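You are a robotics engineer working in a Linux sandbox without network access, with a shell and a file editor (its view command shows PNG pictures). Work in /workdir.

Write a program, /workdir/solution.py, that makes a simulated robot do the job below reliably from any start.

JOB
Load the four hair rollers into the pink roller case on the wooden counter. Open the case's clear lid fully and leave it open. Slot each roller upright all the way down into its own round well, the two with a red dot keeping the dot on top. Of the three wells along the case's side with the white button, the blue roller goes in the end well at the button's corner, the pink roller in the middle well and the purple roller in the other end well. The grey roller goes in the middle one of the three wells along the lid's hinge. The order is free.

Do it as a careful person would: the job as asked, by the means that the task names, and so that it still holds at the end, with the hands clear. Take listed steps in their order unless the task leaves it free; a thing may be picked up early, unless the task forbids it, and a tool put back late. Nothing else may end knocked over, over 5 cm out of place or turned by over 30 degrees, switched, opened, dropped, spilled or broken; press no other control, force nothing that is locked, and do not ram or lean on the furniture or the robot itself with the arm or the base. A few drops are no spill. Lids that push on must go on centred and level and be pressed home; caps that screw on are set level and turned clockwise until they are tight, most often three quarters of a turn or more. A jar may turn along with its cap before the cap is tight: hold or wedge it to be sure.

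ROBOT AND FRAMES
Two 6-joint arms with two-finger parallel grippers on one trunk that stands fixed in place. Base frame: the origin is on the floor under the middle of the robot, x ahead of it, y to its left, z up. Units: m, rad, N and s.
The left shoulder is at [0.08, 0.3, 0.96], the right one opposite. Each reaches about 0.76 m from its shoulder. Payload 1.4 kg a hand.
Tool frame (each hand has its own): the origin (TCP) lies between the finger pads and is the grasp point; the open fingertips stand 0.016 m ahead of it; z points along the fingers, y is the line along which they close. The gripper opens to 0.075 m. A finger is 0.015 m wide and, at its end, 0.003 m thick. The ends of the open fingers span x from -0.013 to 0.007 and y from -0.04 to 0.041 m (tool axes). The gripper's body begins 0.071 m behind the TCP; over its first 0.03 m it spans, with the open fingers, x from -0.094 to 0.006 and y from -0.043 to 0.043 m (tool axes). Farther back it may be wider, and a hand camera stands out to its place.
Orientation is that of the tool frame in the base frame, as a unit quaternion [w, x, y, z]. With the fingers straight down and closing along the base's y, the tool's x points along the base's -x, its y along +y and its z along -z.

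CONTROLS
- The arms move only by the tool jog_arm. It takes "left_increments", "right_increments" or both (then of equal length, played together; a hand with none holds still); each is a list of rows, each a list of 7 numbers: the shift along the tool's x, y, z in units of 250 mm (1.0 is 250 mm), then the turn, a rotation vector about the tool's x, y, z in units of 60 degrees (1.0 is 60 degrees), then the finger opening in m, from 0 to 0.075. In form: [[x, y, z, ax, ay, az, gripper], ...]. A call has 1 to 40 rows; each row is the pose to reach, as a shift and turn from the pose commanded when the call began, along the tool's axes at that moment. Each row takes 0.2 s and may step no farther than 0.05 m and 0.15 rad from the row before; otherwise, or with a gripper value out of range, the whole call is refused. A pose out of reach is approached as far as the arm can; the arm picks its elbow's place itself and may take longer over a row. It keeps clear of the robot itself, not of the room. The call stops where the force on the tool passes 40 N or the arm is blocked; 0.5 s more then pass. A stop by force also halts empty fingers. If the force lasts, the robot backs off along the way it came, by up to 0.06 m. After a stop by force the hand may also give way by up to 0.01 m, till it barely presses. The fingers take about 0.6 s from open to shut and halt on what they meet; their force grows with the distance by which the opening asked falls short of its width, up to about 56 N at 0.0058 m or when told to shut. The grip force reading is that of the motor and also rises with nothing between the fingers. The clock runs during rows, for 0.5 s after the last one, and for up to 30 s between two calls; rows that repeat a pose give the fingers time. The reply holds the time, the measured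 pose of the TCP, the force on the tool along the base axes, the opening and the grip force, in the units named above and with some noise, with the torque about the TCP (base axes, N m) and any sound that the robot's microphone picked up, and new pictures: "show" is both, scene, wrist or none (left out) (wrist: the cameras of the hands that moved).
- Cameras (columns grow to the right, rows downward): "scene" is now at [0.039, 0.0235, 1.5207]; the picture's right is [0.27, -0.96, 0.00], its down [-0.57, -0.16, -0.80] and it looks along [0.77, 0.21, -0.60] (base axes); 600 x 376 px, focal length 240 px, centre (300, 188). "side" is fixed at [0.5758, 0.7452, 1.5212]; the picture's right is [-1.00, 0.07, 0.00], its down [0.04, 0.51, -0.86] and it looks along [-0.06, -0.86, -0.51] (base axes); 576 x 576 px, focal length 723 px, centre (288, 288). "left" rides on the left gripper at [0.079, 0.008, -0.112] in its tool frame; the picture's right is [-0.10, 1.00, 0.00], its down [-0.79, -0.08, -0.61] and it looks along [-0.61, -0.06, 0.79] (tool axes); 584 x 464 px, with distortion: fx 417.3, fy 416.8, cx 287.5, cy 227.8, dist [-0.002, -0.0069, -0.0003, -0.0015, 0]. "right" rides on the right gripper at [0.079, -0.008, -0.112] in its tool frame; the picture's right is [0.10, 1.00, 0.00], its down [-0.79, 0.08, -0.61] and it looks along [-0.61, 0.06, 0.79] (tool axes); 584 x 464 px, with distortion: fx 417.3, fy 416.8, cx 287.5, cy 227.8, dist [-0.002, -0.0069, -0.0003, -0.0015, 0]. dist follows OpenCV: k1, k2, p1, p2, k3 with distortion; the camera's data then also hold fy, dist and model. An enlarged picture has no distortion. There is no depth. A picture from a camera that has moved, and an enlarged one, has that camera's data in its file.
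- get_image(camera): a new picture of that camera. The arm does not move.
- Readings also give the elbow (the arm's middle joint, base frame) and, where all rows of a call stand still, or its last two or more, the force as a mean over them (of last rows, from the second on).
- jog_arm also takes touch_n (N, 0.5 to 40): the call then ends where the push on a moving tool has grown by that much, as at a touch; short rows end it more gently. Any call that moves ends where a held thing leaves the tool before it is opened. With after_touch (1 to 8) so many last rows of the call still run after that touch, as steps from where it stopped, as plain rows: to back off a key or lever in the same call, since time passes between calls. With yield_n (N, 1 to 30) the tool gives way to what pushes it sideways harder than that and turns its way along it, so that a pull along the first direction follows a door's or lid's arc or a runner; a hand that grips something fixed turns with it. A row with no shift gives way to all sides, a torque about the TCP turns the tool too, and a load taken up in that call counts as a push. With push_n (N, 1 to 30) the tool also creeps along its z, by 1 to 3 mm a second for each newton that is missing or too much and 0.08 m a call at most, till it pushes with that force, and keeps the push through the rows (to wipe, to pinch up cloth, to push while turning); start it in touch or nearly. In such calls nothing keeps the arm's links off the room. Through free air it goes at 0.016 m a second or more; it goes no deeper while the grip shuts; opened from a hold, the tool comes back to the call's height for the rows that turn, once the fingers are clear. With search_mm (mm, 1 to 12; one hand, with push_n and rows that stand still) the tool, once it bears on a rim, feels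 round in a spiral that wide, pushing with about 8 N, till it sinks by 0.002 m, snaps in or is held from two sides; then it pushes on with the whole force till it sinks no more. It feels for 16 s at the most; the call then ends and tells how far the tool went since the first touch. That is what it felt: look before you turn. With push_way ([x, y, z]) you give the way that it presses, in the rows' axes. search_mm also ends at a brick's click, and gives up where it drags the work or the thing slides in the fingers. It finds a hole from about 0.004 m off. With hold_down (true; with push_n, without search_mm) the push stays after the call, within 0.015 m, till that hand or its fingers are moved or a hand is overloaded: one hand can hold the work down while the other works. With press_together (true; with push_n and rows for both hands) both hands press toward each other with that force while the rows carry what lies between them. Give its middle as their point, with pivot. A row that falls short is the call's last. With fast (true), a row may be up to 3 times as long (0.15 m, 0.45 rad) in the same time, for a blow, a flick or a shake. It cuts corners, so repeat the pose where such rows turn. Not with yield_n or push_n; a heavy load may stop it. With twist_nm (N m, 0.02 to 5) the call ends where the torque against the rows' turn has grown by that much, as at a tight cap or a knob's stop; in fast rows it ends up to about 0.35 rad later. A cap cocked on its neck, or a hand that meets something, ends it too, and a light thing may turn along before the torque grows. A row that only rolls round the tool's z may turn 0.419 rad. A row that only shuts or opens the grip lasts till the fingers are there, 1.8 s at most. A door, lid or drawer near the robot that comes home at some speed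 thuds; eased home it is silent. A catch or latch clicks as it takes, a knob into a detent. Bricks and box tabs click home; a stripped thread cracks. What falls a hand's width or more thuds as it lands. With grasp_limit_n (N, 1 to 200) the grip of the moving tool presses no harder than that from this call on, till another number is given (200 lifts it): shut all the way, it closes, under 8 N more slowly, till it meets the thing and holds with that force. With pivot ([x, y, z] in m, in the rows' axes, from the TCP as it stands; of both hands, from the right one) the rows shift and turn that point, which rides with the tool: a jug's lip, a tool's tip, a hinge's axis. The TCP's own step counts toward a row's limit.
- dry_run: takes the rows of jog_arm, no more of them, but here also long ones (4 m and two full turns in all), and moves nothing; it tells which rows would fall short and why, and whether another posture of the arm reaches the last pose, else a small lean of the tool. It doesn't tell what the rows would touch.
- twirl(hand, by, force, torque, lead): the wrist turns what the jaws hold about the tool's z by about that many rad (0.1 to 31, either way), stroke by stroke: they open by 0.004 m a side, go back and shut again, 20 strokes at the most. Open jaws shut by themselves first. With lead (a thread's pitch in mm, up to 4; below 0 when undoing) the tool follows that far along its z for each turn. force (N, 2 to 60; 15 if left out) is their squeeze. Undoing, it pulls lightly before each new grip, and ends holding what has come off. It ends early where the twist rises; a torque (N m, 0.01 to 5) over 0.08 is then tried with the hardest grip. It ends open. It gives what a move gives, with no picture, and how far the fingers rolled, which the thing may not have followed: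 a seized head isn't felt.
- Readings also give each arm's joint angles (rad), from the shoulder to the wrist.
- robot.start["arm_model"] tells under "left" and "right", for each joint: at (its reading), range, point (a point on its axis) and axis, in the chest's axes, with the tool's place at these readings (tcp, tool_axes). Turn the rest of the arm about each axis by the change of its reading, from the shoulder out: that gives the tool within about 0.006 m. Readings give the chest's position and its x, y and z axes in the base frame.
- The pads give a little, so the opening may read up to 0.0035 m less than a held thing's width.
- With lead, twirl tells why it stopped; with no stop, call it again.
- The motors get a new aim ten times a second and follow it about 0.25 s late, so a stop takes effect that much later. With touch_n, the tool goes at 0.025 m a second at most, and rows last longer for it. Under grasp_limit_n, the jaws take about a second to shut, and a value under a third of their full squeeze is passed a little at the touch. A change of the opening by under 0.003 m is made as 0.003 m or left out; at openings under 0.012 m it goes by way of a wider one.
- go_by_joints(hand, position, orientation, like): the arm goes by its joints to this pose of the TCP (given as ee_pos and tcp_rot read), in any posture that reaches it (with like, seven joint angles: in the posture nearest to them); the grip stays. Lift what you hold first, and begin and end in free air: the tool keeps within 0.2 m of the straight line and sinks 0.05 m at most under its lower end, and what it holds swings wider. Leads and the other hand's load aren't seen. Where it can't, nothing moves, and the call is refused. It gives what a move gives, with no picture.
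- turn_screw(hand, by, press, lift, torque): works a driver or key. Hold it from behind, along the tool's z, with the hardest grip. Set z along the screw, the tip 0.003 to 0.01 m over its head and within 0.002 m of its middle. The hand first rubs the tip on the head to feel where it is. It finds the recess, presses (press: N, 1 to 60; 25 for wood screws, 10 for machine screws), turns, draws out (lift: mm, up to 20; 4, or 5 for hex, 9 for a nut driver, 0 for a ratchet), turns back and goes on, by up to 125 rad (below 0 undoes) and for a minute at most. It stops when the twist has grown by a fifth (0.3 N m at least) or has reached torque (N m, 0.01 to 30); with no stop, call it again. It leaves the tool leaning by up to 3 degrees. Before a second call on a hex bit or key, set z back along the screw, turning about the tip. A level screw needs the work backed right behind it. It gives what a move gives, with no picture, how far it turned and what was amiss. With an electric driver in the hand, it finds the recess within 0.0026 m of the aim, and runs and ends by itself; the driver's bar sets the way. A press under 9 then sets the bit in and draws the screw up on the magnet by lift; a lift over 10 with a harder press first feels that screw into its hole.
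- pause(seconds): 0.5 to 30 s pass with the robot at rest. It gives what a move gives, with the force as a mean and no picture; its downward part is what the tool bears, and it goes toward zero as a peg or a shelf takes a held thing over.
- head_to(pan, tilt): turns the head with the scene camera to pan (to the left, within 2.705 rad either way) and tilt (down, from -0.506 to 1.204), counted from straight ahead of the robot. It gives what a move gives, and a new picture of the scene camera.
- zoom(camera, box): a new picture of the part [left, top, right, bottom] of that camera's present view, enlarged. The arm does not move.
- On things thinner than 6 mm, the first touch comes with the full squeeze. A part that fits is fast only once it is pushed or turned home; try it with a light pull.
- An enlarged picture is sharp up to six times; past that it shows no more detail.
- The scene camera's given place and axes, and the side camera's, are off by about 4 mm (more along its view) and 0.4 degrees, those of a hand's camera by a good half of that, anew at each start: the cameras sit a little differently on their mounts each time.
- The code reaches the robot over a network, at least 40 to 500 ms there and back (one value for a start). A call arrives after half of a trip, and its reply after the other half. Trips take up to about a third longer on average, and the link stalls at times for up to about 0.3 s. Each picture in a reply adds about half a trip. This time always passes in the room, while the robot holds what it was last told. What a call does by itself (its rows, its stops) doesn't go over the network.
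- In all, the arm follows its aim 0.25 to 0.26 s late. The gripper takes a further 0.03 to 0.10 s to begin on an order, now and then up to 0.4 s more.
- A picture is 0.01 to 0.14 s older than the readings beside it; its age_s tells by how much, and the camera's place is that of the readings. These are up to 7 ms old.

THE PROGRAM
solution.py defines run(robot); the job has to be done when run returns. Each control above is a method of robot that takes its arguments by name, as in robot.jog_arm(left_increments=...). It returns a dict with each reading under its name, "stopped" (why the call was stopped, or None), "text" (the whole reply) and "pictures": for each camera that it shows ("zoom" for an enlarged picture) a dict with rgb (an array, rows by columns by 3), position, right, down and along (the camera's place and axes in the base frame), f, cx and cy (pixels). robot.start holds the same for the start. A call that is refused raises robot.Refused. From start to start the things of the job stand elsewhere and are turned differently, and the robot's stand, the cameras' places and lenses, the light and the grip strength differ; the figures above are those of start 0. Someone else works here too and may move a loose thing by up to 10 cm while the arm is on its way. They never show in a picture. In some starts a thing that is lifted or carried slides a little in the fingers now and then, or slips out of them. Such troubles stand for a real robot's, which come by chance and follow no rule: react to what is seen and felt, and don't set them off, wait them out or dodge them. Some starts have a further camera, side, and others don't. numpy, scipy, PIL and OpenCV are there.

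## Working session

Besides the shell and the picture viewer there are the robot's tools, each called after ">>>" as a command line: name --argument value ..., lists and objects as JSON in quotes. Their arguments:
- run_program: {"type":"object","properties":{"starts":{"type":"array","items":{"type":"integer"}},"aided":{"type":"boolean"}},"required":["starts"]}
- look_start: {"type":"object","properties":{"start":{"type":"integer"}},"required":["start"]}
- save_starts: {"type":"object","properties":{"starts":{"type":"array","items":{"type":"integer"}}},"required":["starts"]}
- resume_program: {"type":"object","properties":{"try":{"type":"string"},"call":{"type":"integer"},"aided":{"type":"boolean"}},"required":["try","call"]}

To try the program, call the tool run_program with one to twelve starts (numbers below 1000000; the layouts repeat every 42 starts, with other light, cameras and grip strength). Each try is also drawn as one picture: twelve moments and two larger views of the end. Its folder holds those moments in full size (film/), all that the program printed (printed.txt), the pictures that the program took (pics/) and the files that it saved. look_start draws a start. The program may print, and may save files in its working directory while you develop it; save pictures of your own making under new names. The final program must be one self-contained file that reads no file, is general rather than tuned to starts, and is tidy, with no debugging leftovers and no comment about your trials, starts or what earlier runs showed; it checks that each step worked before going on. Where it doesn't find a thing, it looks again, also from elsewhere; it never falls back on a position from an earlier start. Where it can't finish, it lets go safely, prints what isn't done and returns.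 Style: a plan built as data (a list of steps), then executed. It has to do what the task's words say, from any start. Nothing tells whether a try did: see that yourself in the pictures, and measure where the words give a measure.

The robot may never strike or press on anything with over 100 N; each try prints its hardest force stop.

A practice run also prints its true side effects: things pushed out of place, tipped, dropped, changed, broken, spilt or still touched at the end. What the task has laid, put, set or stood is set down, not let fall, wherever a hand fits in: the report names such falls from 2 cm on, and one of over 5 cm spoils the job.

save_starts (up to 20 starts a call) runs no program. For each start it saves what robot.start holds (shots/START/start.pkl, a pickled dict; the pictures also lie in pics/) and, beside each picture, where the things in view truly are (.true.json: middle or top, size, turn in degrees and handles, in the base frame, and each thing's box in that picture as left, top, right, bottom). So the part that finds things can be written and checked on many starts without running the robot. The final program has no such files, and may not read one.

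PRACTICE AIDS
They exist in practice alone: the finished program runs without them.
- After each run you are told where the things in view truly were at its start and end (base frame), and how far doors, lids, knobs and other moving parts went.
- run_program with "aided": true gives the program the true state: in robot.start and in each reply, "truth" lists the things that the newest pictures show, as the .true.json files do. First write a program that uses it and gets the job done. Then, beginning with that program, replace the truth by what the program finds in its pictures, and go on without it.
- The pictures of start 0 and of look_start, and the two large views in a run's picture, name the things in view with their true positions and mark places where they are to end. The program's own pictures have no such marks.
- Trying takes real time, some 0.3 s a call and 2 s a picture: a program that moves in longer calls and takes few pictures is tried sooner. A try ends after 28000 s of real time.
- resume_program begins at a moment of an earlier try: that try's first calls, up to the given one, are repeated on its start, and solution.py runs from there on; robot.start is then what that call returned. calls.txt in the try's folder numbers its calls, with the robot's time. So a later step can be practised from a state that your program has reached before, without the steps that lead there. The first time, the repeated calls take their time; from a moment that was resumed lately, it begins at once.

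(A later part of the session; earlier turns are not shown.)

```bash
cd /workdir; cat src/e_job.py dev/rec.py dev/build.sh
```

```text
# ---------------------------------------------------------------- the head camera

class Head:
    """Surveys the counter with the head camera."""
    GAZES = [(0.0, 0.75), (0.45, 0.75), (-0.45, 0.75), (0.0, 0.5)]

    def __init__(self, robot):
        self.robot, self.wide = robot, None

    def close_up(self, points):
        pixels = self.wide.project(np.asarray(points))
        size = np.array([self.wide.width, self.wide.height])
        box = size * np.clip((np.ptp(pixels, axis=0) / size).max(), 1 / 6, 1)
        corner = np.clip((pixels.min(0) + pixels.max(0) - box) / 2, 0, size - box)
        return Picture(self.robot.zoom(camera="scene", box=[round(v) for v in (*corner, *(corner + box))])["pictures"]["zoom"])

    def view_of_case(self, case):
        return self.close_up(case.out([[-0.09, -0.12, 0], [-0.09, 0.12, 0], [0.07, 0, 0.275]]))

    def find_case(self, level):
        """Try the large pink patches in one view after another; level is roughly the counter's height."""
        for pan, tilt in self.GAZES:
            self.wide = Picture(self.robot.head_to(pan=pan, tilt=tilt)["pictures"]["scene"])
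            pink = cv2.morphologyEx((self.wide.likeness(PINK) > 0.5).astype(np.uint8), cv2.MORPH_CLOSE, np.ones((5, 5)))
            _, _, stats, middles = cv2.connectedComponentsWithStats(pink)
            patches = [middle for middle, area in zip(middles[1:], stats[1:, cv2.CC_STAT_AREA]) if area > 250]
            for middle in sorted(patches, key=lambda middle: abs(middle[0] - self.wide.centre[0]))[:3]:
                guess = Pose(self.wide.on_level(middle, level + RIM) - RIM * UP, np.eye(3))
                picture = self.view_of_case(guess)
                spread = np.diag([0.05, 0.05, 0.0, 0, 0, 0.1])
                spread[:3, 2] = 0.03 * unit(picture.pose.p - guess.p)
                case, share = fit_case(picture, guess, spread, guess.p,
                                       grid([0], [0], span(3, 1), [0], [0], span(4.8, 0.8)), 90)
                if share > 0.45:
                    return case
        raise Failed("the roller case was not found")

    def find_edge(self, picture, case):
        """How far ahead the counter's front edge lies: where the bright top takes over from the darker front."""
        ahead = np.arange(0.25, case.p[0] - 0.07, 0.001)
        pixels = picture.project(grid(ahead, case.p[1] + span(0.15, 0.01), [case.p[2]])).reshape(len(ahead), -1, 2)
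        wood = np.median(sample(picture.likeness(WOOD), pixels), 1) > 0.5
        first = len(wood) - 1 - np.argmin(wood[::-1] | (np.arange(len(wood)) < 60))
        light = np.median(sample(picture.log[..., 0], pixels), 1)[first + 5:first + 40]
        return ahead[first + 7 + (light[4:] - light[:-4]).argmax()]

    @staticmethod
    def seated_pose(picture, world, roller):
        """The roller's pose if it stands on the floor of its well, the right way up."""
        above = world.case.p[2] + RIM + 0.006
        well = along_axis(world.well(roller), UP)
        pose, share = fit_roller(picture, roller, well, np.diag([0.004, 0.004, 0.0005, 0.01, 0.01, 0]),
                                 grid(span(2, 0.4), span(2, 0.4), [0], [0], [0], [0]), above)
        marks, red = end_marks(picture, roller, pose)
        score = outline_scores(picture, roller, [pose.p], [UP], above)[0]
        inside = np.linalg.norm(pose.p - well.p) < WELL_RADIUS - roller.radius + 0.003
        NOTE("seated?", roller.name, share, score, marks, red, pose.p - well.p)
        return pose if inside and share > 0.45 and score > 0.3 and marks > 0.3 and (red > 0.45 or not roller.dotted) else None

    def view_of_counter(self, case):
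        return self.close_up(case.p + grid([-0.3, 0.1], [-0.36, 0.33], [0, LENGTH]))

    @staticmethod
    def bare_spots(world, roller):
        spots = grid(world.edge + np.arange(0, 0.42, 0.002), world.case.p[1] + span(0.5, 0.002), [world.case.p[2]])
        return spots[Solid(world.case, np.array(CASE_BOXES[0][1])).distance(spots) > roller.radius - 0.003]

    def find_loose(self, picture, world, roller):
        spots = self.bare_spots(world, roller)
        pose, score = find_standing(picture, roller, spots)
        NOTE("standing", roller.name, score, None if pose is None else (pose.p, pose.R[2, 2]))
        return pose if score > 0.6 else None

    def survey(self, before, level):
        case, share = (before.case if before else self.find_case(level)), 0.0
        for _ in range(2):
            picture = self.view_of_case(case)
            case, share = fit_case(picture, case, np.diag([0.01, 0.01, 0.0002 if before else 0.01, 0, 0, 0.05]), case.p,
                                   grid([0], [0], [0], [0], [0], span(2, 1)), 16)
            if share > 0.3:
                break
            case = self.find_case(case.p[2])
        lid, clear = lid_angle(picture, case)
        overview = self.view_of_counter(case)
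        world = World(case, before.edge if before else self.find_edge(overview, case), lid, {}, frozenset())
        NOTE("survey", case.p, turn_vector(case.R)[2], share, "lid", lid, clear, "edge", world.edge)
        for roller in ROLLERS:
            pose = self.seated_pose(picture, world, roller) if lid > HOOKED else None
            if pose is not None:
                world.seated |= {roller}
            else:
                pose = self.find_loose(overview, world, roller)
            if pose is not None:
                world.rollers[roller] = pose
        return world


# ---------------------------------------------------------------- doing the steps

class Worker:
    """Carries out the steps of a plan with one hand."""
    GRIP_FORCE = 20

    def __init__(self, hand, head, world):
        self.hand, self.head, self.world = hand, head, world
        self.case = world.case
        self.roller = self.held = None

    def park(self):
        self.hand.move(Pose(np.array([0.34, 0.38 * self.hand.outward, 0.99]), tool_axes(15 * self.hand.outward, 18)), opening=OPEN)

    def see_case(self, picture, shift, turn_size, least=0.25):
        """Bring the case's pose into line with this hand's picture of it; tells whether that worked."""
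        reach = round(3 * shift * picture.pixels_per_metre(self.case.p))
        case, share = fit_case(picture, self.case, np.diag([shift] * 3 + [turn_size] * 3), self.hand.pose.p,
                               [np.zeros(6)], reach)
        NOTE("see_case", share, (case.p - self.world.case.p) * 1000, np.degrees(turn_vector(case.R @ self.world.case.R.T)))
        if share > least:
            self.case = case
        return share > least

    def calibrate(self, _step):
        hand, case, side = self.hand, self.world.case, self.hand.outward
        for offset, azimuth, pitch, roll in [((-0.19, 0.12, 0.18), -22, 38, 0), ((-0.21, -0.02, 0.15), 5, 45, 0),
                                             ((-0.13, 0.03, 0.15), -25, 50, 25), ((-0.11, 0.04, 0.135), -23, 58, 0)]:
            hand.move(Pose(case.p + np.multiply(offset, [1, side, 1]), tool_axes(side * azimuth, pitch, side * roll)))
            picture = hand.look()
            spread = np.diag([0.01] * 3 + [0.05] * 3) * (0.5 if hand.fixes else 1)
            spread[:3, :3], spread[3:, 3:] = spread[0, 0] * picture.pose.R, spread[3, 3] * picture.pose.R
            trials = grid([0], [0], span(1.2, 0.6), [0], [0], span(2, 0.5))
            seen, share = fit_case(picture, case, spread, picture.pose.p, trials, 25 if hand.fixes else 80)
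            NOTE("fix", share, (seen.p - case.p) * 1000)
            if share > 0.4:
                hand.learn(case @ seen.inverse() @ picture.pose)
        NOTE("errors", hand.errors * 1000)
        if len(hand.fixes) < 3:
            raise Failed(f"the {hand.side} hand camera did not see the wells")

    # -- the lid

    def swing(self, pose_at, angle, end):
        """Lead the lid along its arc, leaning into it by as much as the soft arm falls behind."""
        lead = np.zeros(6)
        for _ in range(25):
            goal = min(angle + (6 if angle < 15 else 12), end)
            self.hand.move(*[pose_at(a).nudged(lead) for a in np.linspace(angle, goal, 4)[1:]], step=0.006, touching=True)
            lead += 0.7 * pose_at(goal).minus(self.hand.pose)
            angle = min(np.arange(-15, end + 10, 0.5), key=lambda a: np.linalg.norm(pose_at(a).p - self.hand.pose.p))
            NOTE("swing", goal, angle, lead * 1000)
            if angle > end - 1.2:
                return
            if np.linalg.norm(lead[:3]) > 0.09:
                break
        raise Failed("the lid did not follow")

    def hook_lid(self, step):
        style, = step.details
        ready = hook_pose(self.case, self.world.lid, style, 0.028)
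        first, *rest = way_in(self.world, ready)
        self.hand.move(first, opening=OPEN)
        self.check_unmoved()
        self.hand.move(*rest, step=0.015)
        if not self.see_case(self.hand.look(), 0.004, 0.012):
            raise Failed("the case was not where it had been")
        self.hand.settle(hook_pose(self.case, self.world.lid, style, 0.018))
        self.hand.move(hook_pose(self.case, self.world.lid, style), step=0.005)
        self.swing(lambda angle: hook_pose(self.case, angle, style), self.world.lid, 76)

    def push_lid(self, step):
        style, = step.details
        first = push_pose(self.case, self.world.lid - 10, style)
        self.hand.move(first.shifted(-0.09 * self.case.R[:, 0]), opening=0.0)
        self.hand.move(first, step=0.015)
        self.swing(lambda angle: push_pose(self.case, angle, style), self.world.lid - 10, LID_STOP + 1.5)

    # -- the rollers

    def check_unmoved(self):
        """Before the hand goes down: whatever the head camera can still see has to be where it was."""
        picture = self.head.view_of_counter(self.world.case)
        for roller in self.world.loose():
            pose, score = find_standing(picture, roller, self.head.bare_spots(self.world, roller))
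            if score > 0.72 and np.linalg.norm(pose.p - self.world.rollers[roller].p) > 0.02:
                raise Failed(f"the {roller.name} roller was moved")

    def see_loose(self, roller, expected, limit):
        picture = self.hand.look()
        spread = np.diag([0.005] * 3 + [0.02] * 3)
        spread[:3, :3] = 0.005 * picture.pose.R
        steps = span(limit / 0.005, 0.4)
        pose, share = fit_roller(picture, roller, expected, spread, grid(steps, steps, steps[::2], [0], [0], [0]))
        NOTE("see_loose", roller.name, share, (pose.p - expected.p) * 1000)
        if share < 0.45:
            raise Failed(f"the {roller.name} roller was not where it had been")
        return Pose(pose.p, expected.R)

    def see_held(self, picture):
        """Follow how the roller lies in the fingers."""
        roller, tool = self.roller, self.hand.pose
        if abs(self.hand.gap + 0.001 - 2 * roller.radius) > 0.004:
            raise Failed(f"the {roller.name} roller slipped out")
        expected = tool @ self.held
        in_well = np.linalg.norm(expected.p - self.case.out([*roller.well, RIM + 0.015])) < 0.018
        above = self.case.out([*roller.well, RIM + 0.003])[2] if in_well else -np.inf
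        spread = np.zeros((6, 6))
        spread[:3, :3], spread[3:, 3:] = tool.R * [0.004, 0.002, 0.004], tool.R * [0.015, 0.1, 0.015]
        pose, share = fit_roller(picture, roller, expected, spread, (), above)
        if share < 0.7:
            trials = grid(span(5, 0.5), [0], span(4, 0.5), [0], span(3.6, 0.6), [0])
            pose, share = fit_roller(picture, roller, expected, spread, trials, above)
        NOTE("see_held", share, tool.into(pose.p) * 1000, np.degrees(np.arccos(-(tool.R.T @ pose.R)[2, 2])))
        if share > 0.4:
            self.held = tool.inverse() @ pose

    def pick(self, roller, held):
        hand, pose = self.hand, self.world.rollers[roller]
        first, *rest = way_in(self.world, standing_off(pose @ held.inverse()))
        hand.move(first, opening=2 * roller.radius + 0.028)
        self.check_unmoved()
        hand.move(*rest, step=0.015)
        pose = self.see_loose(roller, pose, 0.016)
        hand.settle(standing_off(pose @ held.inverse(), 0.035), 0.005)
        for _ in range(3):
            hand.move(pose @ held.inverse(), step=0.008)
            hand.settle(pose @ held.inverse())
            pose = self.see_loose(roller, pose, 0.008)
            if np.linalg.norm(hand.pose.into(pose.p) - held.p) < 0.0035:
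                break
        hand.grip(0.0, grasp_limit_n=self.GRIP_FORCE)
        self.roller, self.held = roller, replace(held, p=hand.pose.into(pose.p) * [1, 0, 1])
        NOTE("gap", hand.gap)
        if abs(hand.gap + 0.001 - 2 * roller.radius) > 0.004:
            raise Failed(f"the {roller.name} roller was missed")
        hand.move(*way_in(self.world, hand.pose.shifted(0.012 * UP), (roller, self.held), 0.02)[::-1], step=0.015)
        self.see_held(hand.look())

    def best_azimuth(self, centre):
        planner = Planner([self.hand])
        options = planner.places(self.world, self.hand, self.roller, self.held, centre)
        cost, azimuth = planner.cheapest(options, self.world.fixtures() + self.world.others(self.roller))
        NOTE("azimuth", cost, azimuth)
        return azimuth if np.isfinite(cost) else None

    def release(self):
        self.hand.grip(2 * self.roller.radius + 0.014)
        self.roller = self.held = None
        self.hand.move(standing_off(self.hand.pose, 0.035), step=0.008)

    def set_down(self, spots):
        for centre in spots:
            azimuth = self.best_azimuth(centre)
            if azimuth is not None:
                hover = upright(self.held, centre + HOVER * UP, azimuth)
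                self.hand.move(*way_in(self.world, hover, (self.roller, self.held), 0.03), step=0.02)
                self.see_held(self.hand.look())
                self.hand.move(upright(self.held, centre - 0.006 * UP, azimuth), step=0.004, touching=True)
                return self.release()
        raise Failed(f"there is no place to set the {self.roller.name} roller down")

    def set_aside(self, step):
        held, centre = step.details
        self.pick(step.roller, held)
        self.set_down([centre] + Planner.free_spots(self.world, step.roller, centre))

    def foot(self):
        """Where the middle of the held roller's lower end is, from the middle of its well's floor."""
        return self.case.into((self.hand.pose @ self.held).out(-LENGTH / 2 * UP)) - [*self.roller.well, FLOOR]

    def seat(self, step):
        hand, roller = self.hand, step.roller
        self.pick(roller, step.details[0])
        azimuth = self.best_azimuth(self.world.well(roller))
        if azimuth is None:
            raise Failed(f"the {roller.name} roller can't reach its well as it lies in the fingers")

        def at(height):
            return upright(self.held, self.case.out([*roller.well, FLOOR + height]) + LENGTH / 2 * UP, azimuth)

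        def look(shift=0.0015):
            picture = hand.look()
            self.see_case(picture, shift, 3 * shift, 0.15)
            self.see_held(picture)
            NOTE("foot", self.foot() * 1000)
            return np.hypot(*self.foot()[:2]), self.foot()[2]

        depth = RIM - FLOOR
        hand.move(self.world.aloft(Pose(at(depth + HOVER).p, tool_axes(azimuth, 54)), (roller, self.held)))
        look(0.004)
        hand.move(*way_in(self.world, at(depth + HOVER), (roller, self.held), 0.03)[1:], step=0.012)
        play, goal = WELL_RADIUS - roller.radius, depth + HOVER
        for _ in range(16):
            off, height = look()
            if height < 0.003 or (height < 0.012 and goal < -0.008):
                return self.release()
            if height < depth - 0.004:
                goal = min(goal, 0) - 0.004
            elif goal < depth and (off > play - 0.0005 or goal < depth - 0.012):
                hand.move(hand.aim.shifted((depth + 0.006 - goal) * UP), step=0.005)
                goal = depth + 0.006
                continue
            elif goal < depth or (off < play - 0.0012 and height < depth + 0.011):
                goal = min(goal - 0.005, depth - 0.007)
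            else:
                goal = depth + 0.006
            hand.move(at(goal), step=0.004, touching=goal < depth)
        raise Failed(f"the {roller.name} roller did not go into its well")

    def withdraw(self):
        """Put down what the hand holds, and take the hand out of the way."""
        hand = self.hand
        if self.roller is not None and abs(hand.gap + 0.001 - 2 * self.roller.radius) < 0.004:
            hand.move(*way_in(self.world, hand.pose.shifted(0.03 * UP), (self.roller, self.held), 0.03)[::-1], step=0.01)
            self.set_down(Planner.free_spots(self.world, self.roller, hand.pose.p))
        hand.move(*way_in(self.world, standing_off(hand.pose, 0.01))[::-1], step=0.015)
        self.park()


def run(robot):
    head, hands = Head(robot), [Hand(robot, side) for side in ("left", "right")]
    level = min(hand.pose.p[2] for hand in hands) - 0.04
    for hand in hands:
        Worker(hand, head, World(Pose(np.zeros(3), np.eye(3)), 0, 0, {}, frozenset())).park()
    world = head.survey(None, level)
    for _ in range(14):
        plan = [Step("calibrate", hand, world) for hand in hands if len(hand.fixes) < 3] or Planner(hands).plan(world)[1]
        NOTE("PLAN", [(step.action, step.hand.side, step.roller and step.roller.name) for step in plan])
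        if not plan:
            break
        for step in plan:
            worker = Worker(step.hand, head, world)
            NOTE("STEP", step.action, step.hand.side, step.roller and step.roller.name, step.details[0] if step.action == "hook_lid" else "")
            try:
                getattr(worker, step.action)(step)
            except Failed as trouble:
                print(trouble)
                NOTE("FAILED", trouble)
            worker.withdraw()
            world = head.survey(world, level)
            if not world.like(step.outcome):
                break
    print("lid", world.lid, "seated", sorted(roller.name for roller in world.seated))

import pickle, sys, time, traceback
class Rec:
    """development only: records every call"""
    def __init__(s, robot): s._r=robot; s.start=robot.start; s.Refused=robot.Refused; s.log=[]; s.last=robot.start
    def __getattr__(s, name):
        f=getattr(s._r,name)
        def g(**k):
            o=f(**k); s.last=o
            s.log.append((name,k,{a:(b if a!='pictures' else {c:{x:y for x,y in p.items() if x!='rgb'} for c,p in b.items()}) for a,b in o.items()}))
            return o
        return g
_out=open('out.txt','w'); _notes=[]
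def _f(a):
    if isinstance(a,np.ndarray): return '['+' '.join(_f(float(v)) for v in a.ravel())+']'
    if isinstance(a,(float,np.floating)): return '%.3f'%a if abs(a)<1 else '%.1f'%a
    if isinstance(a,(tuple,list)): return '('+' '.join(map(_f,a))+')'
    return str(a)
def NOTE(*a):
    extra=''
    if a[0]=='foot' and REC.last.get('truth'):
        w=sys._getframe(1).f_locals['self']; T=REC.last['truth']
        rs=[r for r in T if r['name'] in('heated roller','hair curler')]; ws=[r for r in T if 'well' in r['name']]
        if rs:
            r=min(rs,key=lambda r:np.linalg.norm(r['centre']-w.hand.pose.p)); _notes.append(('truth',len(REC.log),r,ws))
            if ws: _W[:]=[x for x in _W if x['name'] not in [y['name'] for y in ws]]+ws
            if _W:
                t=min(_W,key=lambda x:np.linalg.norm(x['top']-w.case.out([*w.roller.well,FLOOR])))
                mine=w.case.into((w.hand.pose@w.held).p)-[*w.roller.well,FLOOR]
                extra=' err '+_f((mine-(np.array(r['centre'])-t['top']))*1000)+' tilt %s'%r['tilt']
    print(f'[{len(REC.log)}]',*map(_f,a),extra,file=_out,flush=True)
_W=[]
_look=Hand.look
def _look2(self):
    p=_look(self); _notes.append(('look',len(REC.log),self.side,p.pose.p,p.pose.R,self.pose.p,self.pose.R)); return p
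Hand.look=_look2
_run=run
def run(robot):
    global REC
    REC=Rec(robot)
    try: _run(REC)
    except Exception:
        traceback.print_exc(file=_out); _out.flush(); raise
    finally: pickle.dump((robot.start,REC.log,_notes),open('log.pkl','wb'))
cd /workdir; cat src/a_head.py src/b_arm.py src/c_pic.py src/d_plan.py src/e_job.py dev/rec.py > solution.py; python -c "import ast;ast.parse(open('solution.py').read())"
```

>>> run_program --starts '[0]' --aided true

```text
start 0: the program ran to its end; ended at 844 s after 611 calls; force stops 0; side effects: none; picture: runs/008_start0/film.png
truly, at the start (base frame, m): heated roller set lid middle [0.689, -0.01, 0.938], turned to -0.0 degrees (shut 0.0, open 105.0); heated roller middle [0.496, 0.068, 0.88], turned -174.0 degrees; back middle roller well top [0.736, -0.01, 0.885], turned -90.0 degrees; heated roller middle [0.571, 0.173, 0.88], turned -137.0 degrees; front left roller well top [0.684, 0.05, 0.885], turned -90.0 degrees; hair curler middle [0.552, -0.036, 0.88], turned 52.0 degrees; front middle roller well top [0.684, -0.01, 0.885], turned -90.0 degrees; hair curler middle [0.536, -0.232, 0.88], turned -87.0 degrees; front right roller well top [0.684, -0.07, 0.885], turned -90.0 degrees; morning pill organiser Sunday lid middle [0.525, 0.347, 0.872], turned to -0.0 degrees (shut 0.0, open 115.0); morning pill organiser Friday lid middle [0.523, 0.409, 0.872], turned to -0.0 degrees (shut 0.0, open 115.0); morning pill organiser Thursday lid middle [0.522, 0.44, 0.872], turned to -0.0 degrees (shut 0.0, open 115.0); morning pill organiser middle [0.525, 0.44, 0.86], turned -88.0 degrees; morning pill organiser Wednesday lid middle [0.521, 0.471, 0.872], turned to -0.0 degrees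 (shut 0.0, open 115.0); morning pill organiser Tuesday lid middle [0.52, 0.502, 0.872], turned to -0.0 degrees (shut 0.0, open 115.0); face cloth middle [0.595, -0.48, 0.855], its own corners [[0.474, -0.424, 0.853], [0.474, -0.427, 0.859], [0.713, -0.429, 0.859], [0.714, -0.426, 0.853]], 59% lying open
truly, at the end (base frame, m): heated roller set lid middle [0.774, -0.011, 1.046], turned to 105.0 degrees (shut 0.0, open 105.0); heated roller middle [0.738, -0.011, 0.915], turned -164.0 degrees; back middle roller well top [0.738, -0.011, 0.885], turned -89.0 degrees; heated roller middle [0.686, 0.049, 0.915], turned -124.0 degrees; front left roller well top [0.685, 0.048, 0.885], turned -89.0 degrees; hair curler middle [0.688, -0.013, 0.915], turned 62.0 degrees; front middle roller well top [0.686, -0.012, 0.885], turned -89.0 degrees; hair curler middle [0.686, -0.071, 0.915], turned -79.0 degrees; front right roller well top [0.687, -0.072, 0.885], turned -89.0 degrees; morning pill organiser Saturday lid middle [0.524, 0.378, 0.872], turned to -0.0 degrees (shut 0.0, open 115.0); morning pill organiser Friday lid middle [0.523, 0.409, 0.872], turned to -0.0 degrees (shut 0.0, open 115.0); morning pill organiser Sunday lid middle [0.525, 0.347, 0.872], turned to -0.0 degrees (shut 0.0, open 115.0); morning pill organiser Thursday lid middle [0.522, 0.44, 0.872], turned to -0.0 degrees (shut 0.0, open 115.0); morning pill organiser middle [0.525, 0.44, 0.86], turned -88.0 degrees; morning pill organiser Tuesday lid middle [0.52, 0.502, 0.872], turned to -0.0 degrees (shut 0.0, open 115.0); saline cap middle [0.61, 0.44, 0.972], turned -90.0 degrees
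truly, parts that move: heated roller set lid turns from 0 (shut) to 105 (open) degrees: -0 at the start, -0 to 105 on the way, 105 at the end; morning pill organiser Sunday lid turns from 0 (shut) to 115 (open) degrees: -0 at the start, -0 to -0 on the way, -0 at the end; morning pill organiser Friday lid turns from 0 (shut) to 115 (open) degrees: -0 at the start, -0 to -0 on the way, -0 at the end; morning pill organiser Thursday lid turns from 0 (shut) to 115 (open) degrees: -0 at the start, -0 to -0 on the way, -0 at the end; morning pill organiser Wednesday lid turns from 0 (shut) to 115 (open) degrees: -0 at the start, -0 to -0 on the way, -0 at the end; morning pill organiser Tuesday lid turns from 0 (shut) to 115 (open) degrees: -0 at the start, -0 to -0 on the way, -0 at the end; morning pill organiser Saturday lid turns from 0 (shut) to 115 (open) degrees: -0 at the start, -0 to -0 on the way, -0 at the end; heated roller set power button slides from 0 (shut) to 3 (open) mm: -0 at the start, -0 to -0 on the way, -0 at the end
the grey roller did not go into its well
the grey roller did not go into its well
the grey roller did not go into its well
the grey roller did not go into its well
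the grey roller did not go into its well
the grey roller did not go into its well
the grey roller did not go into its well
the purple roller did not go into its well
lid 105.0 seated ['blue', 'grey', 'pink', 'purple']
```

```bash
cd /workdir; head -c 14000 runs/008_start0/out.txt
```

```text
[6] survey [0.714 -0.009 0.847] 0.004 0.986 lid 0.500 0.750 edge 0.484 
[6] standing grey 0.925 ([0.500 0.069 0.878] 1.000) 
[6] standing pink 0.746 ([0.557 -0.035 0.877] 1.000) 
[6] standing blue 0.936 ([0.542 -0.232 0.877] 1.000) 
[6] standing purple 0.984 ([0.575 0.174 0.878] 1.000) 
[6] PLAN ((calibrate left None) (calibrate right None)) 
[6] STEP calibrate left None  
[8] fix 0.868 [-0.230 -7.7 23.4] 
[10] fix 0.872 [-3.2 -3.1 2.4] 
[12] fix 0.604 [2.0 3.2 0.624] 
[14] fix 0.819 [0.829 1.4 1.6] 
[14] errors [-6.5 4.7 13.1 52.0 -32.4 61.6 19.1 5.4 -3.6 9.4 -9.0 -2.1 -0.249 2.3 2.3 -3.6 -0.360] 
[18] survey [0.714 -0.009 0.848] 0.004 0.986 lid 0.500 0.750 edge 0.484 
[18] standing grey 0.925 ([0.500 0.069 0.878] 1.000) 
[18] standing pink 0.751 ([0.557 -0.035 0.877] 1.000) 
[18] standing blue 0.927 ([0.542 -0.232 0.877] 1.000) 
[18] standing purple 0.984 ([0.575 0.174 0.878] 1.000) 
[18] STEP calibrate right None  
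[20] fix 0.896 [-0.414 -1.5 0.529] 
[22] fix 0.910 [-0.270 0.247 0.725] 
[24] fix 0.694 [2.3 0.454 1.5] 
[26] fix 0.882 [1.1 -1.1 1.5] 
[26] errors [5.3 11.5 8.3 -9.8 -5.1 3.7 2.5 -4.4 0.877 -3.2 -8.6 1.3 0.572 -1.4 -2.2 -3.8 -0.212] 
[30] survey [0.714 -0.009 0.848] 0.004 0.993 lid 0.500 0.744 edge 0.484 
[30] standing grey 0.922 ([0.500 0.069 0.878] 1.000) 
[30] standing pink 0.753 ([0.557 -0.035 0.877] 1.000) 
[30] standing blue 0.935 ([0.542 -0.232 0.877] 1.000) 
[30] standing purple 0.985 ([0.575 0.174 0.878] 1.000) 
[30] PLAN ((hook_lid left None) (push_lid right None) (seat left grey) (seat left purple) (seat right pink) (seat right blue)) 
[30] STEP hook_lid left None (-12 58 -90) 
[34] see_case 0.743 [-0.713 -3.3 1.3] [-0.165 -0.134 0.039] 
[38] swing 6.5 3.0 [-0.267 -0.419 6.6 -6.9 -10.6 2.5] 
[39] swing 9.0 5.5 [0.873 -1.3 12.9 -18.9 -24.3 4.1] 
[40] swing 11.5 8.0 [2.1 -2.1 19.9 -33.9 -39.7 0.558] 
[41] swing 14.0 12.5 [4.0 -3.4 23.0 -44.3 -51.1 -2.9] 
[42] swing 18.5 16.0 [5.6 -4.4 27.2 -55.2 -66.6 -2.0] 
[43] swing 28.0 25.0 [7.6 -6.0 32.4 -62.0 -84.0 -0.684] 
[44] swing 37.0 37.0 [7.8 -5.1 32.0 -60.0 -82.8 3.4] 
[45] swing 49.0 56.0 [3.6 -3.7 21.2 -38.7 -54.9 2.2] 
[46] swing 68.0 73.5 [2.0 -0.880 8.3 -15.7 -22.5 3.5] 
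[47] swing 76 79.5 [-0.301 -0.010 1.2 -2.6 -4.7 1.3] 
[51] survey [0.715 -0.010 0.848] 0.017 0.997 lid 63.5 0.931 edge 0.484 
[51] seated? grey 0.034 0.093 0.503 0.494 [0.001 -0.001 0.000] 
[51] standing grey 0.905 ([0.500 0.069 0.878] 1.000) 
[51] seated? pink 0.517 0.475 0.524 0.606 [0.009 -0.005 0.000] 
[51] standing pink 0.792 ([0.557 -0.035 0.878] 1.000) 
[51] seated? blue 0.000 0.000 0.769 0.688 [0.000 0.000 0.000] 
[51] standing blue 0.932 ([0.542 -0.232 0.877] 1.000) 
[51] seated? purple 0.000 0.000 0.765 0.679 [0.000 0.000 0.000] 
[51] standing purple 0.991 ([0.575 0.174 0.878] 1.000) 
[51] STEP push_lid right None  
[54] swing 65.5 63.5 [1.1 -0.549 3.9 6.0 -12.9 -1.8] 
[55] swing 75.5 74.5 [1.3 -1.4 6.1 7.8 -19.9 -2.7] 
[56] swing 86.5 86.0 [1.1 -2.1 8.0 11.8 -23.5 -8.6] 
[57] swing 98.0 98.0 [0.676 -2.9 9.8 13.3 -24.5 -6.8] 
[58] swing 106.5 106.0 [1.3 -3.7 11.6 14.3 -30.7 -7.3] 
[62] survey [0.715 -0.010 0.848] 0.017 0.976 lid 105.0 0.738 edge 0.484 
[62] seated? grey 0.034 0.056 0.630 0.492 [-0.001 -0.001 0.000] 
[62] standing grey 0.900 ([0.500 0.069 0.878] 1.000) 
[62] seated? pink 0.552 0.500 0.477 0.551 [0.010 -0.005 0.000] 
[62] standing pink 0.787 ([0.557 -0.035 0.878] 1.000) 
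[62] seated? blue 0.000 0.000 0.713 0.657 [0.000 0.000 0.000] 
[62] standing blue 0.937 ([0.542 -0.232 0.877] 1.000) 
[62] seated? purple 0.000 0.000 0.771 0.648 [0.000 0.000 0.000] 
[62] standing purple 0.991 ([0.575 0.174 0.878] 1.000) 
[62] STEP seat left grey  
[66] see_loose grey 0.920 [-1.7 -0.065 -0.970] 
[69] see_loose grey 0.741 [-0.693 0.359 0.606] 
[70] gap 0.034 
[72] see_held 0.634 [17.6 -0.219 7.7] 72.7 
[72] azimuth 2.6 -16.5 
[74] see_case 0.465 [-0.527 -1.2 -0.247] [-0.090 0.052 -0.060] 
[74] see_held 0.866 [17.7 -0.221 7.6] 72.8 
[74] foot [-152.4 39.3 49.5]  err [0.873 2.0 0.810] tilt 19
[76] see_case 0.000 [-0.527 -1.2 -0.247] [-0.090 0.052 -0.060] 
[76] see_held 0.759 [17.7 -0.243 7.3] 73.6 
[76] foot [1.9 -1.9 45.6]  err [8.5 -4.5 23.5] tilt 2
[78] see_case 0.194 [0.924 -5.1 3.5] [-0.415 -0.001 -0.619] 
[78] see_held 0.841 [17.1 -0.316 7.6] 76.2 
[78] foot [-0.080 4.7 22.9]  err [3.2 0.937 0.852] tilt 0
[80] see_case 0.149 [1.7 -8.0 3.9] [-0.478 -0.421 -0.641] 
[80] see_held 0.808 [17.2 -0.315 7.6] 75.7 
[80] foot [-0.063 1.8 18.9]  err [1.2 1.3 -0.154] tilt 1
[82] see_case 0.181 [0.440 -3.8 2.1] [-0.139 -0.094 -1.2] 
[82] see_held 0.750 [17.6 -0.253 7.2] 78.1 
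[82] foot [-1.3 0.541 26.3]  err [1.0 0.926 0.271] tilt 2
[84] see_case 0.160 [-3.0 -4.4 3.1] [-0.491 -1.0 -1.1] 
[84] see_held 0.829 [17.3 -0.316 7.7] 75.7 
[84] foot [4.3 2.0 22.7]  err [5.8 0.975 -0.254] tilt 4
[86] see_case 0.108 [1.0 -3.7 1.6] [-0.878 -0.338 -1.2] 
[86] see_held 0.750 [17.6 -0.162 7.1] 78.1 
[86] foot [-3.1 -2.4 34.1]  err [5.4 1.2 -0.918] tilt 3
[88] see_case 0.215 [-3.4 -6.0 3.4] [-1.6 -0.847 -1.2] 
[88] see_held 0.768 [18.4 -0.400 7.7] 78.6 
[88] foot [-2.2 0.078 22.3]  err [5.8 1.1 0.297] tilt 0
[90] see_case 0.260 [-2.7 -7.4 4.4] [-1.9 -1.5 -1.2] 
[90] see_held 0.787 [18.5 -0.387 7.5] 79.6 
[90] foot [-2.3 1.9 21.8]  err [5.3 2.6 -1.3] tilt 1
[92] see_case 0.215 [-4.8 -6.4 3.6] [-1.1 -0.491 -1.1] 
[92] see_held 0.777 [18.4 -0.429 7.6] 77.8 
[92] foot [0.881 0.766 27.1]  err [6.5 2.3 0.087] tilt 2
[94] see_case 0.247 [-3.0 -8.0 2.2] [-1.7 -1.5 -1.1] 
[94] see_held 0.854 [18.6 -0.372 7.5] 79.2 
[94] foot [-0.536 0.272 22.6]  err [5.7 4.4 -1.4] tilt 2
[96] see_case 0.066 [-1.0 -15.0 8.0] [-1.3 -1.9 -0.827] 
[96] see_held 0.750 [19.0 -0.380 7.3] 79.3 
[96] foot [4.6 -3.0 21.3]  err [5.4 2.9 -1.7] tilt 4
[98] see_case 0.028 [-3.3 -6.6 1.8] [-1.3 -1.5 -1.1] 
[98] see_held 0.804 [18.5 -0.407 7.4] 77.4 
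[98] foot [3.4 -1.4 34.3]  err [5.9 3.2 0.262] tilt 2
[100] see_case 0.010 [-3.3 -8.2 1.5] [-1.7 -1.4 -1.1] 
[100] see_held 0.812 [18.5 -0.438 7.4] 77.7 
[100] foot [1.5 -1.1 38.1]  err [7.2 3.3 -0.928] tilt 1
[102] see_case 0.222 [-2.4 -7.7 3.6] [-1.9 -1.7 -1.1] 
[102] see_held 0.787 [18.3 -0.426 7.5] 79.1 
[102] foot [-1.2 1.1 21.1]  err [6.3 2.8 -0.931] tilt 0
[104] see_case 0.181 [-0.088 -6.9 5.0] [-1.6 -2.9 -1.1] 
[104] see_held 0.787 [18.5 -0.420 7.3] 79.5 
[104] foot [-3.1 0.362 19.9]  err [5.0 2.3 -2.2] tilt 1
[106] see_case 0.288 [-3.3 -5.4 3.9] [-2.1 -0.782 -1.2] 
[106] see_held 0.812 [18.3 -0.430 7.6] 77.9 
[106] foot [0.136 -2.4 25.3]  err [6.0 0.643 0.240] tilt 1
[107] FAILED the grey roller did not go into its well 
[108] azimuth 0.258 -25.9 
[110] see_held 0.679 [18.5 -0.466 7.5] 77.1 
[117] survey [0.715 -0.010 0.848] 0.017 0.976 lid 105.0 0.734 edge 0.484 
[117] seated? grey 0.034 0.058 0.625 0.491 [-0.001 -0.001 0.000] 
[117] standing grey 0.867 ([0.538 0.068 0.877] 1.000) 
[117] seated? pink 0.552 0.518 0.489 0.555 [0.010 -0.005 0.000] 
[117] standing pink 0.785 ([0.557 -0.035 0.878] 1.000) 
[117] seated? blue 0.000 0.000 0.692 0.658 [0.000 0.000 0.000] 
[117] standing blue 0.927 ([0.542 -0.232 0.877] 1.000) 
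[117] seated? purple 0.000 0.000 0.769 0.653 [0.000 0.000 0.000] 
[117] standing purple 0.990 ([0.575 0.174 0.878] 1.000) 
[117] PLAN ((seat left grey) (seat left purple) (seat right pink) (seat right blue)) 
[117] STEP seat left grey  
[121] see_loose grey 0.741 [-1.6 0.669 -0.085] 
[124] see_loose grey 0.554 [-0.881 -0.208 0.371] 
[125] gap 0.034 
[127] see_held 0.795 [17.9 -0.434 9.3] 74.1 
[127] azimuth 1.2 -16.5 
[129] see_case 0.476 [0.426 -1.4 -0.271] [-0.147 -0.059 -0.081] 
[129] see_held 0.839 [17.9 -0.443 9.2] 74.2 
[129] foot [-152.9 35.6 52.6]  err [-0.079 2.6 0.789] tilt 20
[131] see_case 0.281 [2.3 -2.5 1.5] [-0.413 -0.140 -0.406] 
[131] see_held 0.812 [18.0 -0.481 9.1] 74.7 
[131] foot [-4.3 2.6 27.3]  err [0.331 -0.025 -1.7] tilt 1
[133] see_case 0.240 [2.4 -2.7 1.5] [-0.113 -0.089 -0.128] 
[133] see_held 0.857 [18.1 -0.464 9.1] 75.1 
[133] foot [-1.1 1.1 25.5]  err [0.413 -0.108 0.516] tilt 1
[135] see_case 0.205 [1.9 -5.9 2.5] [-0.383 -0.010 -0.825] 
[135] see_held 0.817 [17.6 -0.437 9.3] 78.0 
[135] foot [-1.2 5.7 23.1]  err [0.317 2.8 1.0] tilt 0
[137] see_case 0.240 [3.4 -8.7 3.8] [-1.9 -0.844 -0.822] 
[137] see_held 0.829 [17.7 -0.433 9.2] 77.1 
[137] foot [-0.094 2.5 22.1]  err [-0.828 3.4 0.037] tilt 2
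[139] see_case 0.007 [3.4 -9.0 5.8] [-2.0 -0.851 -0.822] 
[139] see_held 0.786 [17.9 -0.452 9.0] 77.9 
[139] foot [2.2 -2.9 42.3]  err [-0.591 2.4 -2.7] tilt 4
[141] see_case 0.385 [2.0 -3.5 2.7] [0.263 0.086 -0.859] 
[141] see_held 0.857 [17.8 -0.442 9.1] 77.8 
[141] foot [0.341 -3.5 24.9]  err [-0.362 2.5 0.909] tilt 2
[143] see_case 0.233 [4.0 -8.0 4.0] [-1.9 -1.2 -0.863] 
[143] see_held 0.838 [17.7 -0.447 9.2] 77.2 
[143] foot [0.048 1.3 21.6]  err [-0.511 4.4 -0.374] tilt 2
[145] see_case 0.097 [2.7 -5.4 1.6] [-0.385 -0.210 -0.852] 
[145] see_held 0.848 [18.0 -0.463 9.0] 77.6 
[145] foot [-0.428 0.346 28.5]  err [-0.732 2.5 -2.5] tilt 3
[147] see_case 0.087 [5.8 -4.4 5.8] [-1.0 -1.9 -0.770] 
[147] see_held 0.825 [17.4 -0.509 9.1] 76.8 
[147] foot [2.7 -0.895 20.1]  err [-0.677 2.6 -1.9] tilt 4
[149] see_case 0.111 [3.3 -4.1 2.7] [-0.608 -0.236 -0.919] 
[149] see_held 0.866 [17.7 -0.487 8.9] 77.5 
[149] foot [-0.780 0.934 31.4]  err [-0.202 4.1 -0.623] tilt 2
[151] see_case 0.142 [6.6 -8.3 3.7] [-1.8 -2.9 -0.833] 
[151] see_held 0.823 [17.3 -0.541 9.3] 77.2 
[151] foot [0.061 0.933 19.7]  err [-1.8 1.9 -2.3] tilt 3
[153] see_case 0.062 [11.1 -4.8 6.3] [-2.1 -1.8 -0.991] 
[153] see_held 0.872 [17.6 -0.499 9.0] 77.4 
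[153] foot [1.2 -1.6 19.4]  err [-0.807 2.8 -2.6] tilt 4
[155] see_case 0.076 [6.7 -6.0 7.1] [-1.8 -1.8 -0.813] 
[155] see_held 0.833 [17.5 -0.504 9.1] 76.9 
[155] foot [3.7 -1.2 19.0]  err [-0.829 3.4 -3.0] tilt 4
[157] see_case 0.052 [4.8 -5.7 1.3] [-1.4 -0.733 -0.810] 
[157] see_held 0.893 [17.7 -0.510 8.8] 77.5 
[157] foot [-0.207 0.100 36.5]  err [-0.842 2.3 -1.5] tilt 3
[159] see_case 0.122 [1.1 -9.5 1.1] [-0.486 0.012 -1.2] 
[159] see_held 0.865 [17.6 -0.526 8.9] 77.4 
[159] foot [-0.398 0.493 24.8]  err [-0.924 3.5 -2.2] tilt 2
[161] see_case 0.142 [6.9 -7.5 3.5] [-1.6 -2.8 -0.833] 
[161] see_held 0.846 [17.7 -0.490 8.9] 77.7 
[161] foot [0.866 -0.464 19.3]  err [-0.545 2.7 -2.7] tilt 2
[162] FAILED the grey roller did not go into its well 
[163] azimuth 0.258 -25.9 
[165] see_held 0.714 [17.5 -0.559 9.4] 76.7 
[172] survey [0.715 -0.010 0.847] 0.017 0.979 lid 105.0 0.737 edge 0.484 
[172] seated? grey 0.034 0.048 0.622 0.490 [-0.002 -0.001 0.000] 
[172] standing grey 0.863 ([0.539 0.068 0.877] 1.000) 
[172] seated? pink 0.603 0.530 0.502 0.548 [0.010 -0.005 0.000] 
[172] standing pink 0.787 ([0.557 -0.035 0.878] 1.000) 
[172] seated? blue 0.000 0.000 0.704 0.657 [0.000 0.000 0.000] 
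[172] standing blue 0.924 ([0.542 -0.232 0.877] 1.000) 
[172] seated? purple 0.000 0.000 0.770 0.654 [0.000 0.000 0.000] 
[172] standing purple 0.991 ([0.575 0.174 0.878] 1.000) 
[172] PLAN ((seat left grey) (seat left purple) (seat right pink) (seat right blue)) 
[172] STEP seat left grey  
[176] see_loose grey 0.786 [-1.2 0.256 0.106] 
[179] see_loose grey 0.482 [-1.6 0.210 -0.121] 
[180] gap 0.034 
[182] see_held 0.768 [15.4 -0.650 8.9] 74.1 
[182] azimuth 1.1 -16.5 
[184] see_case 0.469 [-0.284 -1.1 -0.174] [-0.079 0.028 0.013] 
[184] see_held 0.839 [15.5 -0.625 8.5] 74.2 
[184] foot [-152.7 34.2 49.9]  err [0.310 2.4 0.051] tilt 20
[186] see_case 0.198 [2.2 -2.5 1.4] [-0.506 -0.163 -0.442] 
[186] see_held 0.839 [15.7 -0.616 8.6] 74.7 
[186] foot [-2.0 2.0 32.8]  err [0.262 -0.315 0.798] tilt 0
[188] see_case 0.201 [1.3 -5.5 2.3] [-0.411 -0.039 -0.991] 
[188] see_held 0.890 [15.3 -0.617 8.8] 76.4 
[188] foot [-0.710 4.9 23.8]  err [1.4 2.2 0.773] tilt 0
[190] see_case 0.177 [2.6 -5.3 3.4] [-0.313 -0.855 -0.984] 
[190] see_held 0.829 [15.2 -0.615 8.8] 76.6 
[190] foot [0.354 2.3 22.3]  err [0.149 2.0 0.302] tilt 1
[192] see_case 0.340 [1.5 -3.5 3.1] [0.208 -0.046 -0.986] 
[192] see_held 0.830 [15.4 -0.601 8.7] 76.4 
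[192] foot [0.565 -0.663 25.3]  err [0.630 1.4 1.3] tilt 2
[194] see_case 0.083 [2.5 -7.1 7.4] [-0.263 -0.629 -1.1] 
[194] see_held 0.780 [15.4 -0.627 8.8] 76.6 
[194] foot [3.1 0.011 21.9]  err [0.681 1.3 -0.091] tilt 3
[196] see_case 0.076 [2.1 -3.6 2.8] [0.005 -0.700 -0.990] 
[196] see_held 0.839 [15.3 -0.636 8.7] 76.2 
[196] foot [2.2 -0.119 36.3]  err [0.729 2.2 0.258] tilt 3
[198] see_case 0.174 [3.0 -6.4 1.4] [-0.455 -0.231 -1.1] 
[198] see_held 0.830 [15.4 -0.624 8.5] 76.1 
[198] foot [-1.9 2.6 32.0]  err [-0.867 2.4 0.951] tilt 2
[200] see_case 0.177 [-0.461 -5.5 1.5] [-0.371 -0.049 -1.2] 
[200] see_held 0.848 [15.2 -0.607 8.9] 76.3 
[200] foot [2.5 -2.3 27.0]  err [2.7 2.5 1.0] tilt 1
[202] see_case 0.250 [-0.213 -9.8 3.7] [-1.9 -0.677 -1.3] 
[202] see_held 0.817 [15.3 -0.654 8.6] 76.5 
[202] foot [0.491 2.1 22.3]  err [2.9 3.9 -0.719] tilt 2
[204] see_case 0.215 [-2.1 -11.8 3.3] [-1.9 0.097 -1.2] 
[204] see_held 0.878 [15.2 -0.649 8.7] 76.8 
[204] foot [-0.300 3.6 23.3]  err [3.1 6.5 0.226] tilt 1
[206] see_case 0.188 [-0.912 -12.5 4.4] [-2.3 -0.598 -1.2] 
[206] see_held 0.829 [15.3 -0.631 8.8] 76.9 
[206] foot [-1.1 1.8 22.4]  err [3.4 6.6 -0.609] tilt 2
[208] see_case 0.125 [-1.1 -8.8 2.5] [-1.4 -0.031 -1.7] 
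[208] see_held 0.839 [15.3 -0.638 8.8] 75.9 
[208] foot [-0.806 0.402 26.8]  err [3.2 6.3 -1.2] tilt 2
[210] see_case 0.274 [-1.6 -9.6 1.5] [-0.645 -0.248 -1.2] 
[210] see_held 0.821 [15.0 -0.614 8.9] 77.2 
[210] foot [-0.112 -1.6 24.6]  err [3.4 5.9 0.625] tilt 2
[212] see_case 0.056 [-6.2 -13.2 6.9] [-1.1 -0.619 -1.5] 
[212] see_held 0.679 [15.5 -0.646 8.4] 76.7 
[212] foot [3.8 -2.1 24.2]  err [2.6 7.1 1.2] tilt 4
[214] see_case 0.076 [2.5 -4.9 2.2] [-0.392 -0.221 -0.829] 
[214] see_held 0.857 [15.1 -0.705 8.7] 75.8 
[214] foot [1.4 -1.8 38.2]  err [3.5 7.3 1.2] tilt 2
[216] see_case 0.108 [2.7 -4.6 0.978] [-0.544 -0.006 -1.1] 
[216] see_held 0.848 [15.0 -0.684 8.9] 76.6 
[216] foot [0.455 -2.3 35.3]  err [4.5 6.7 0.3
```

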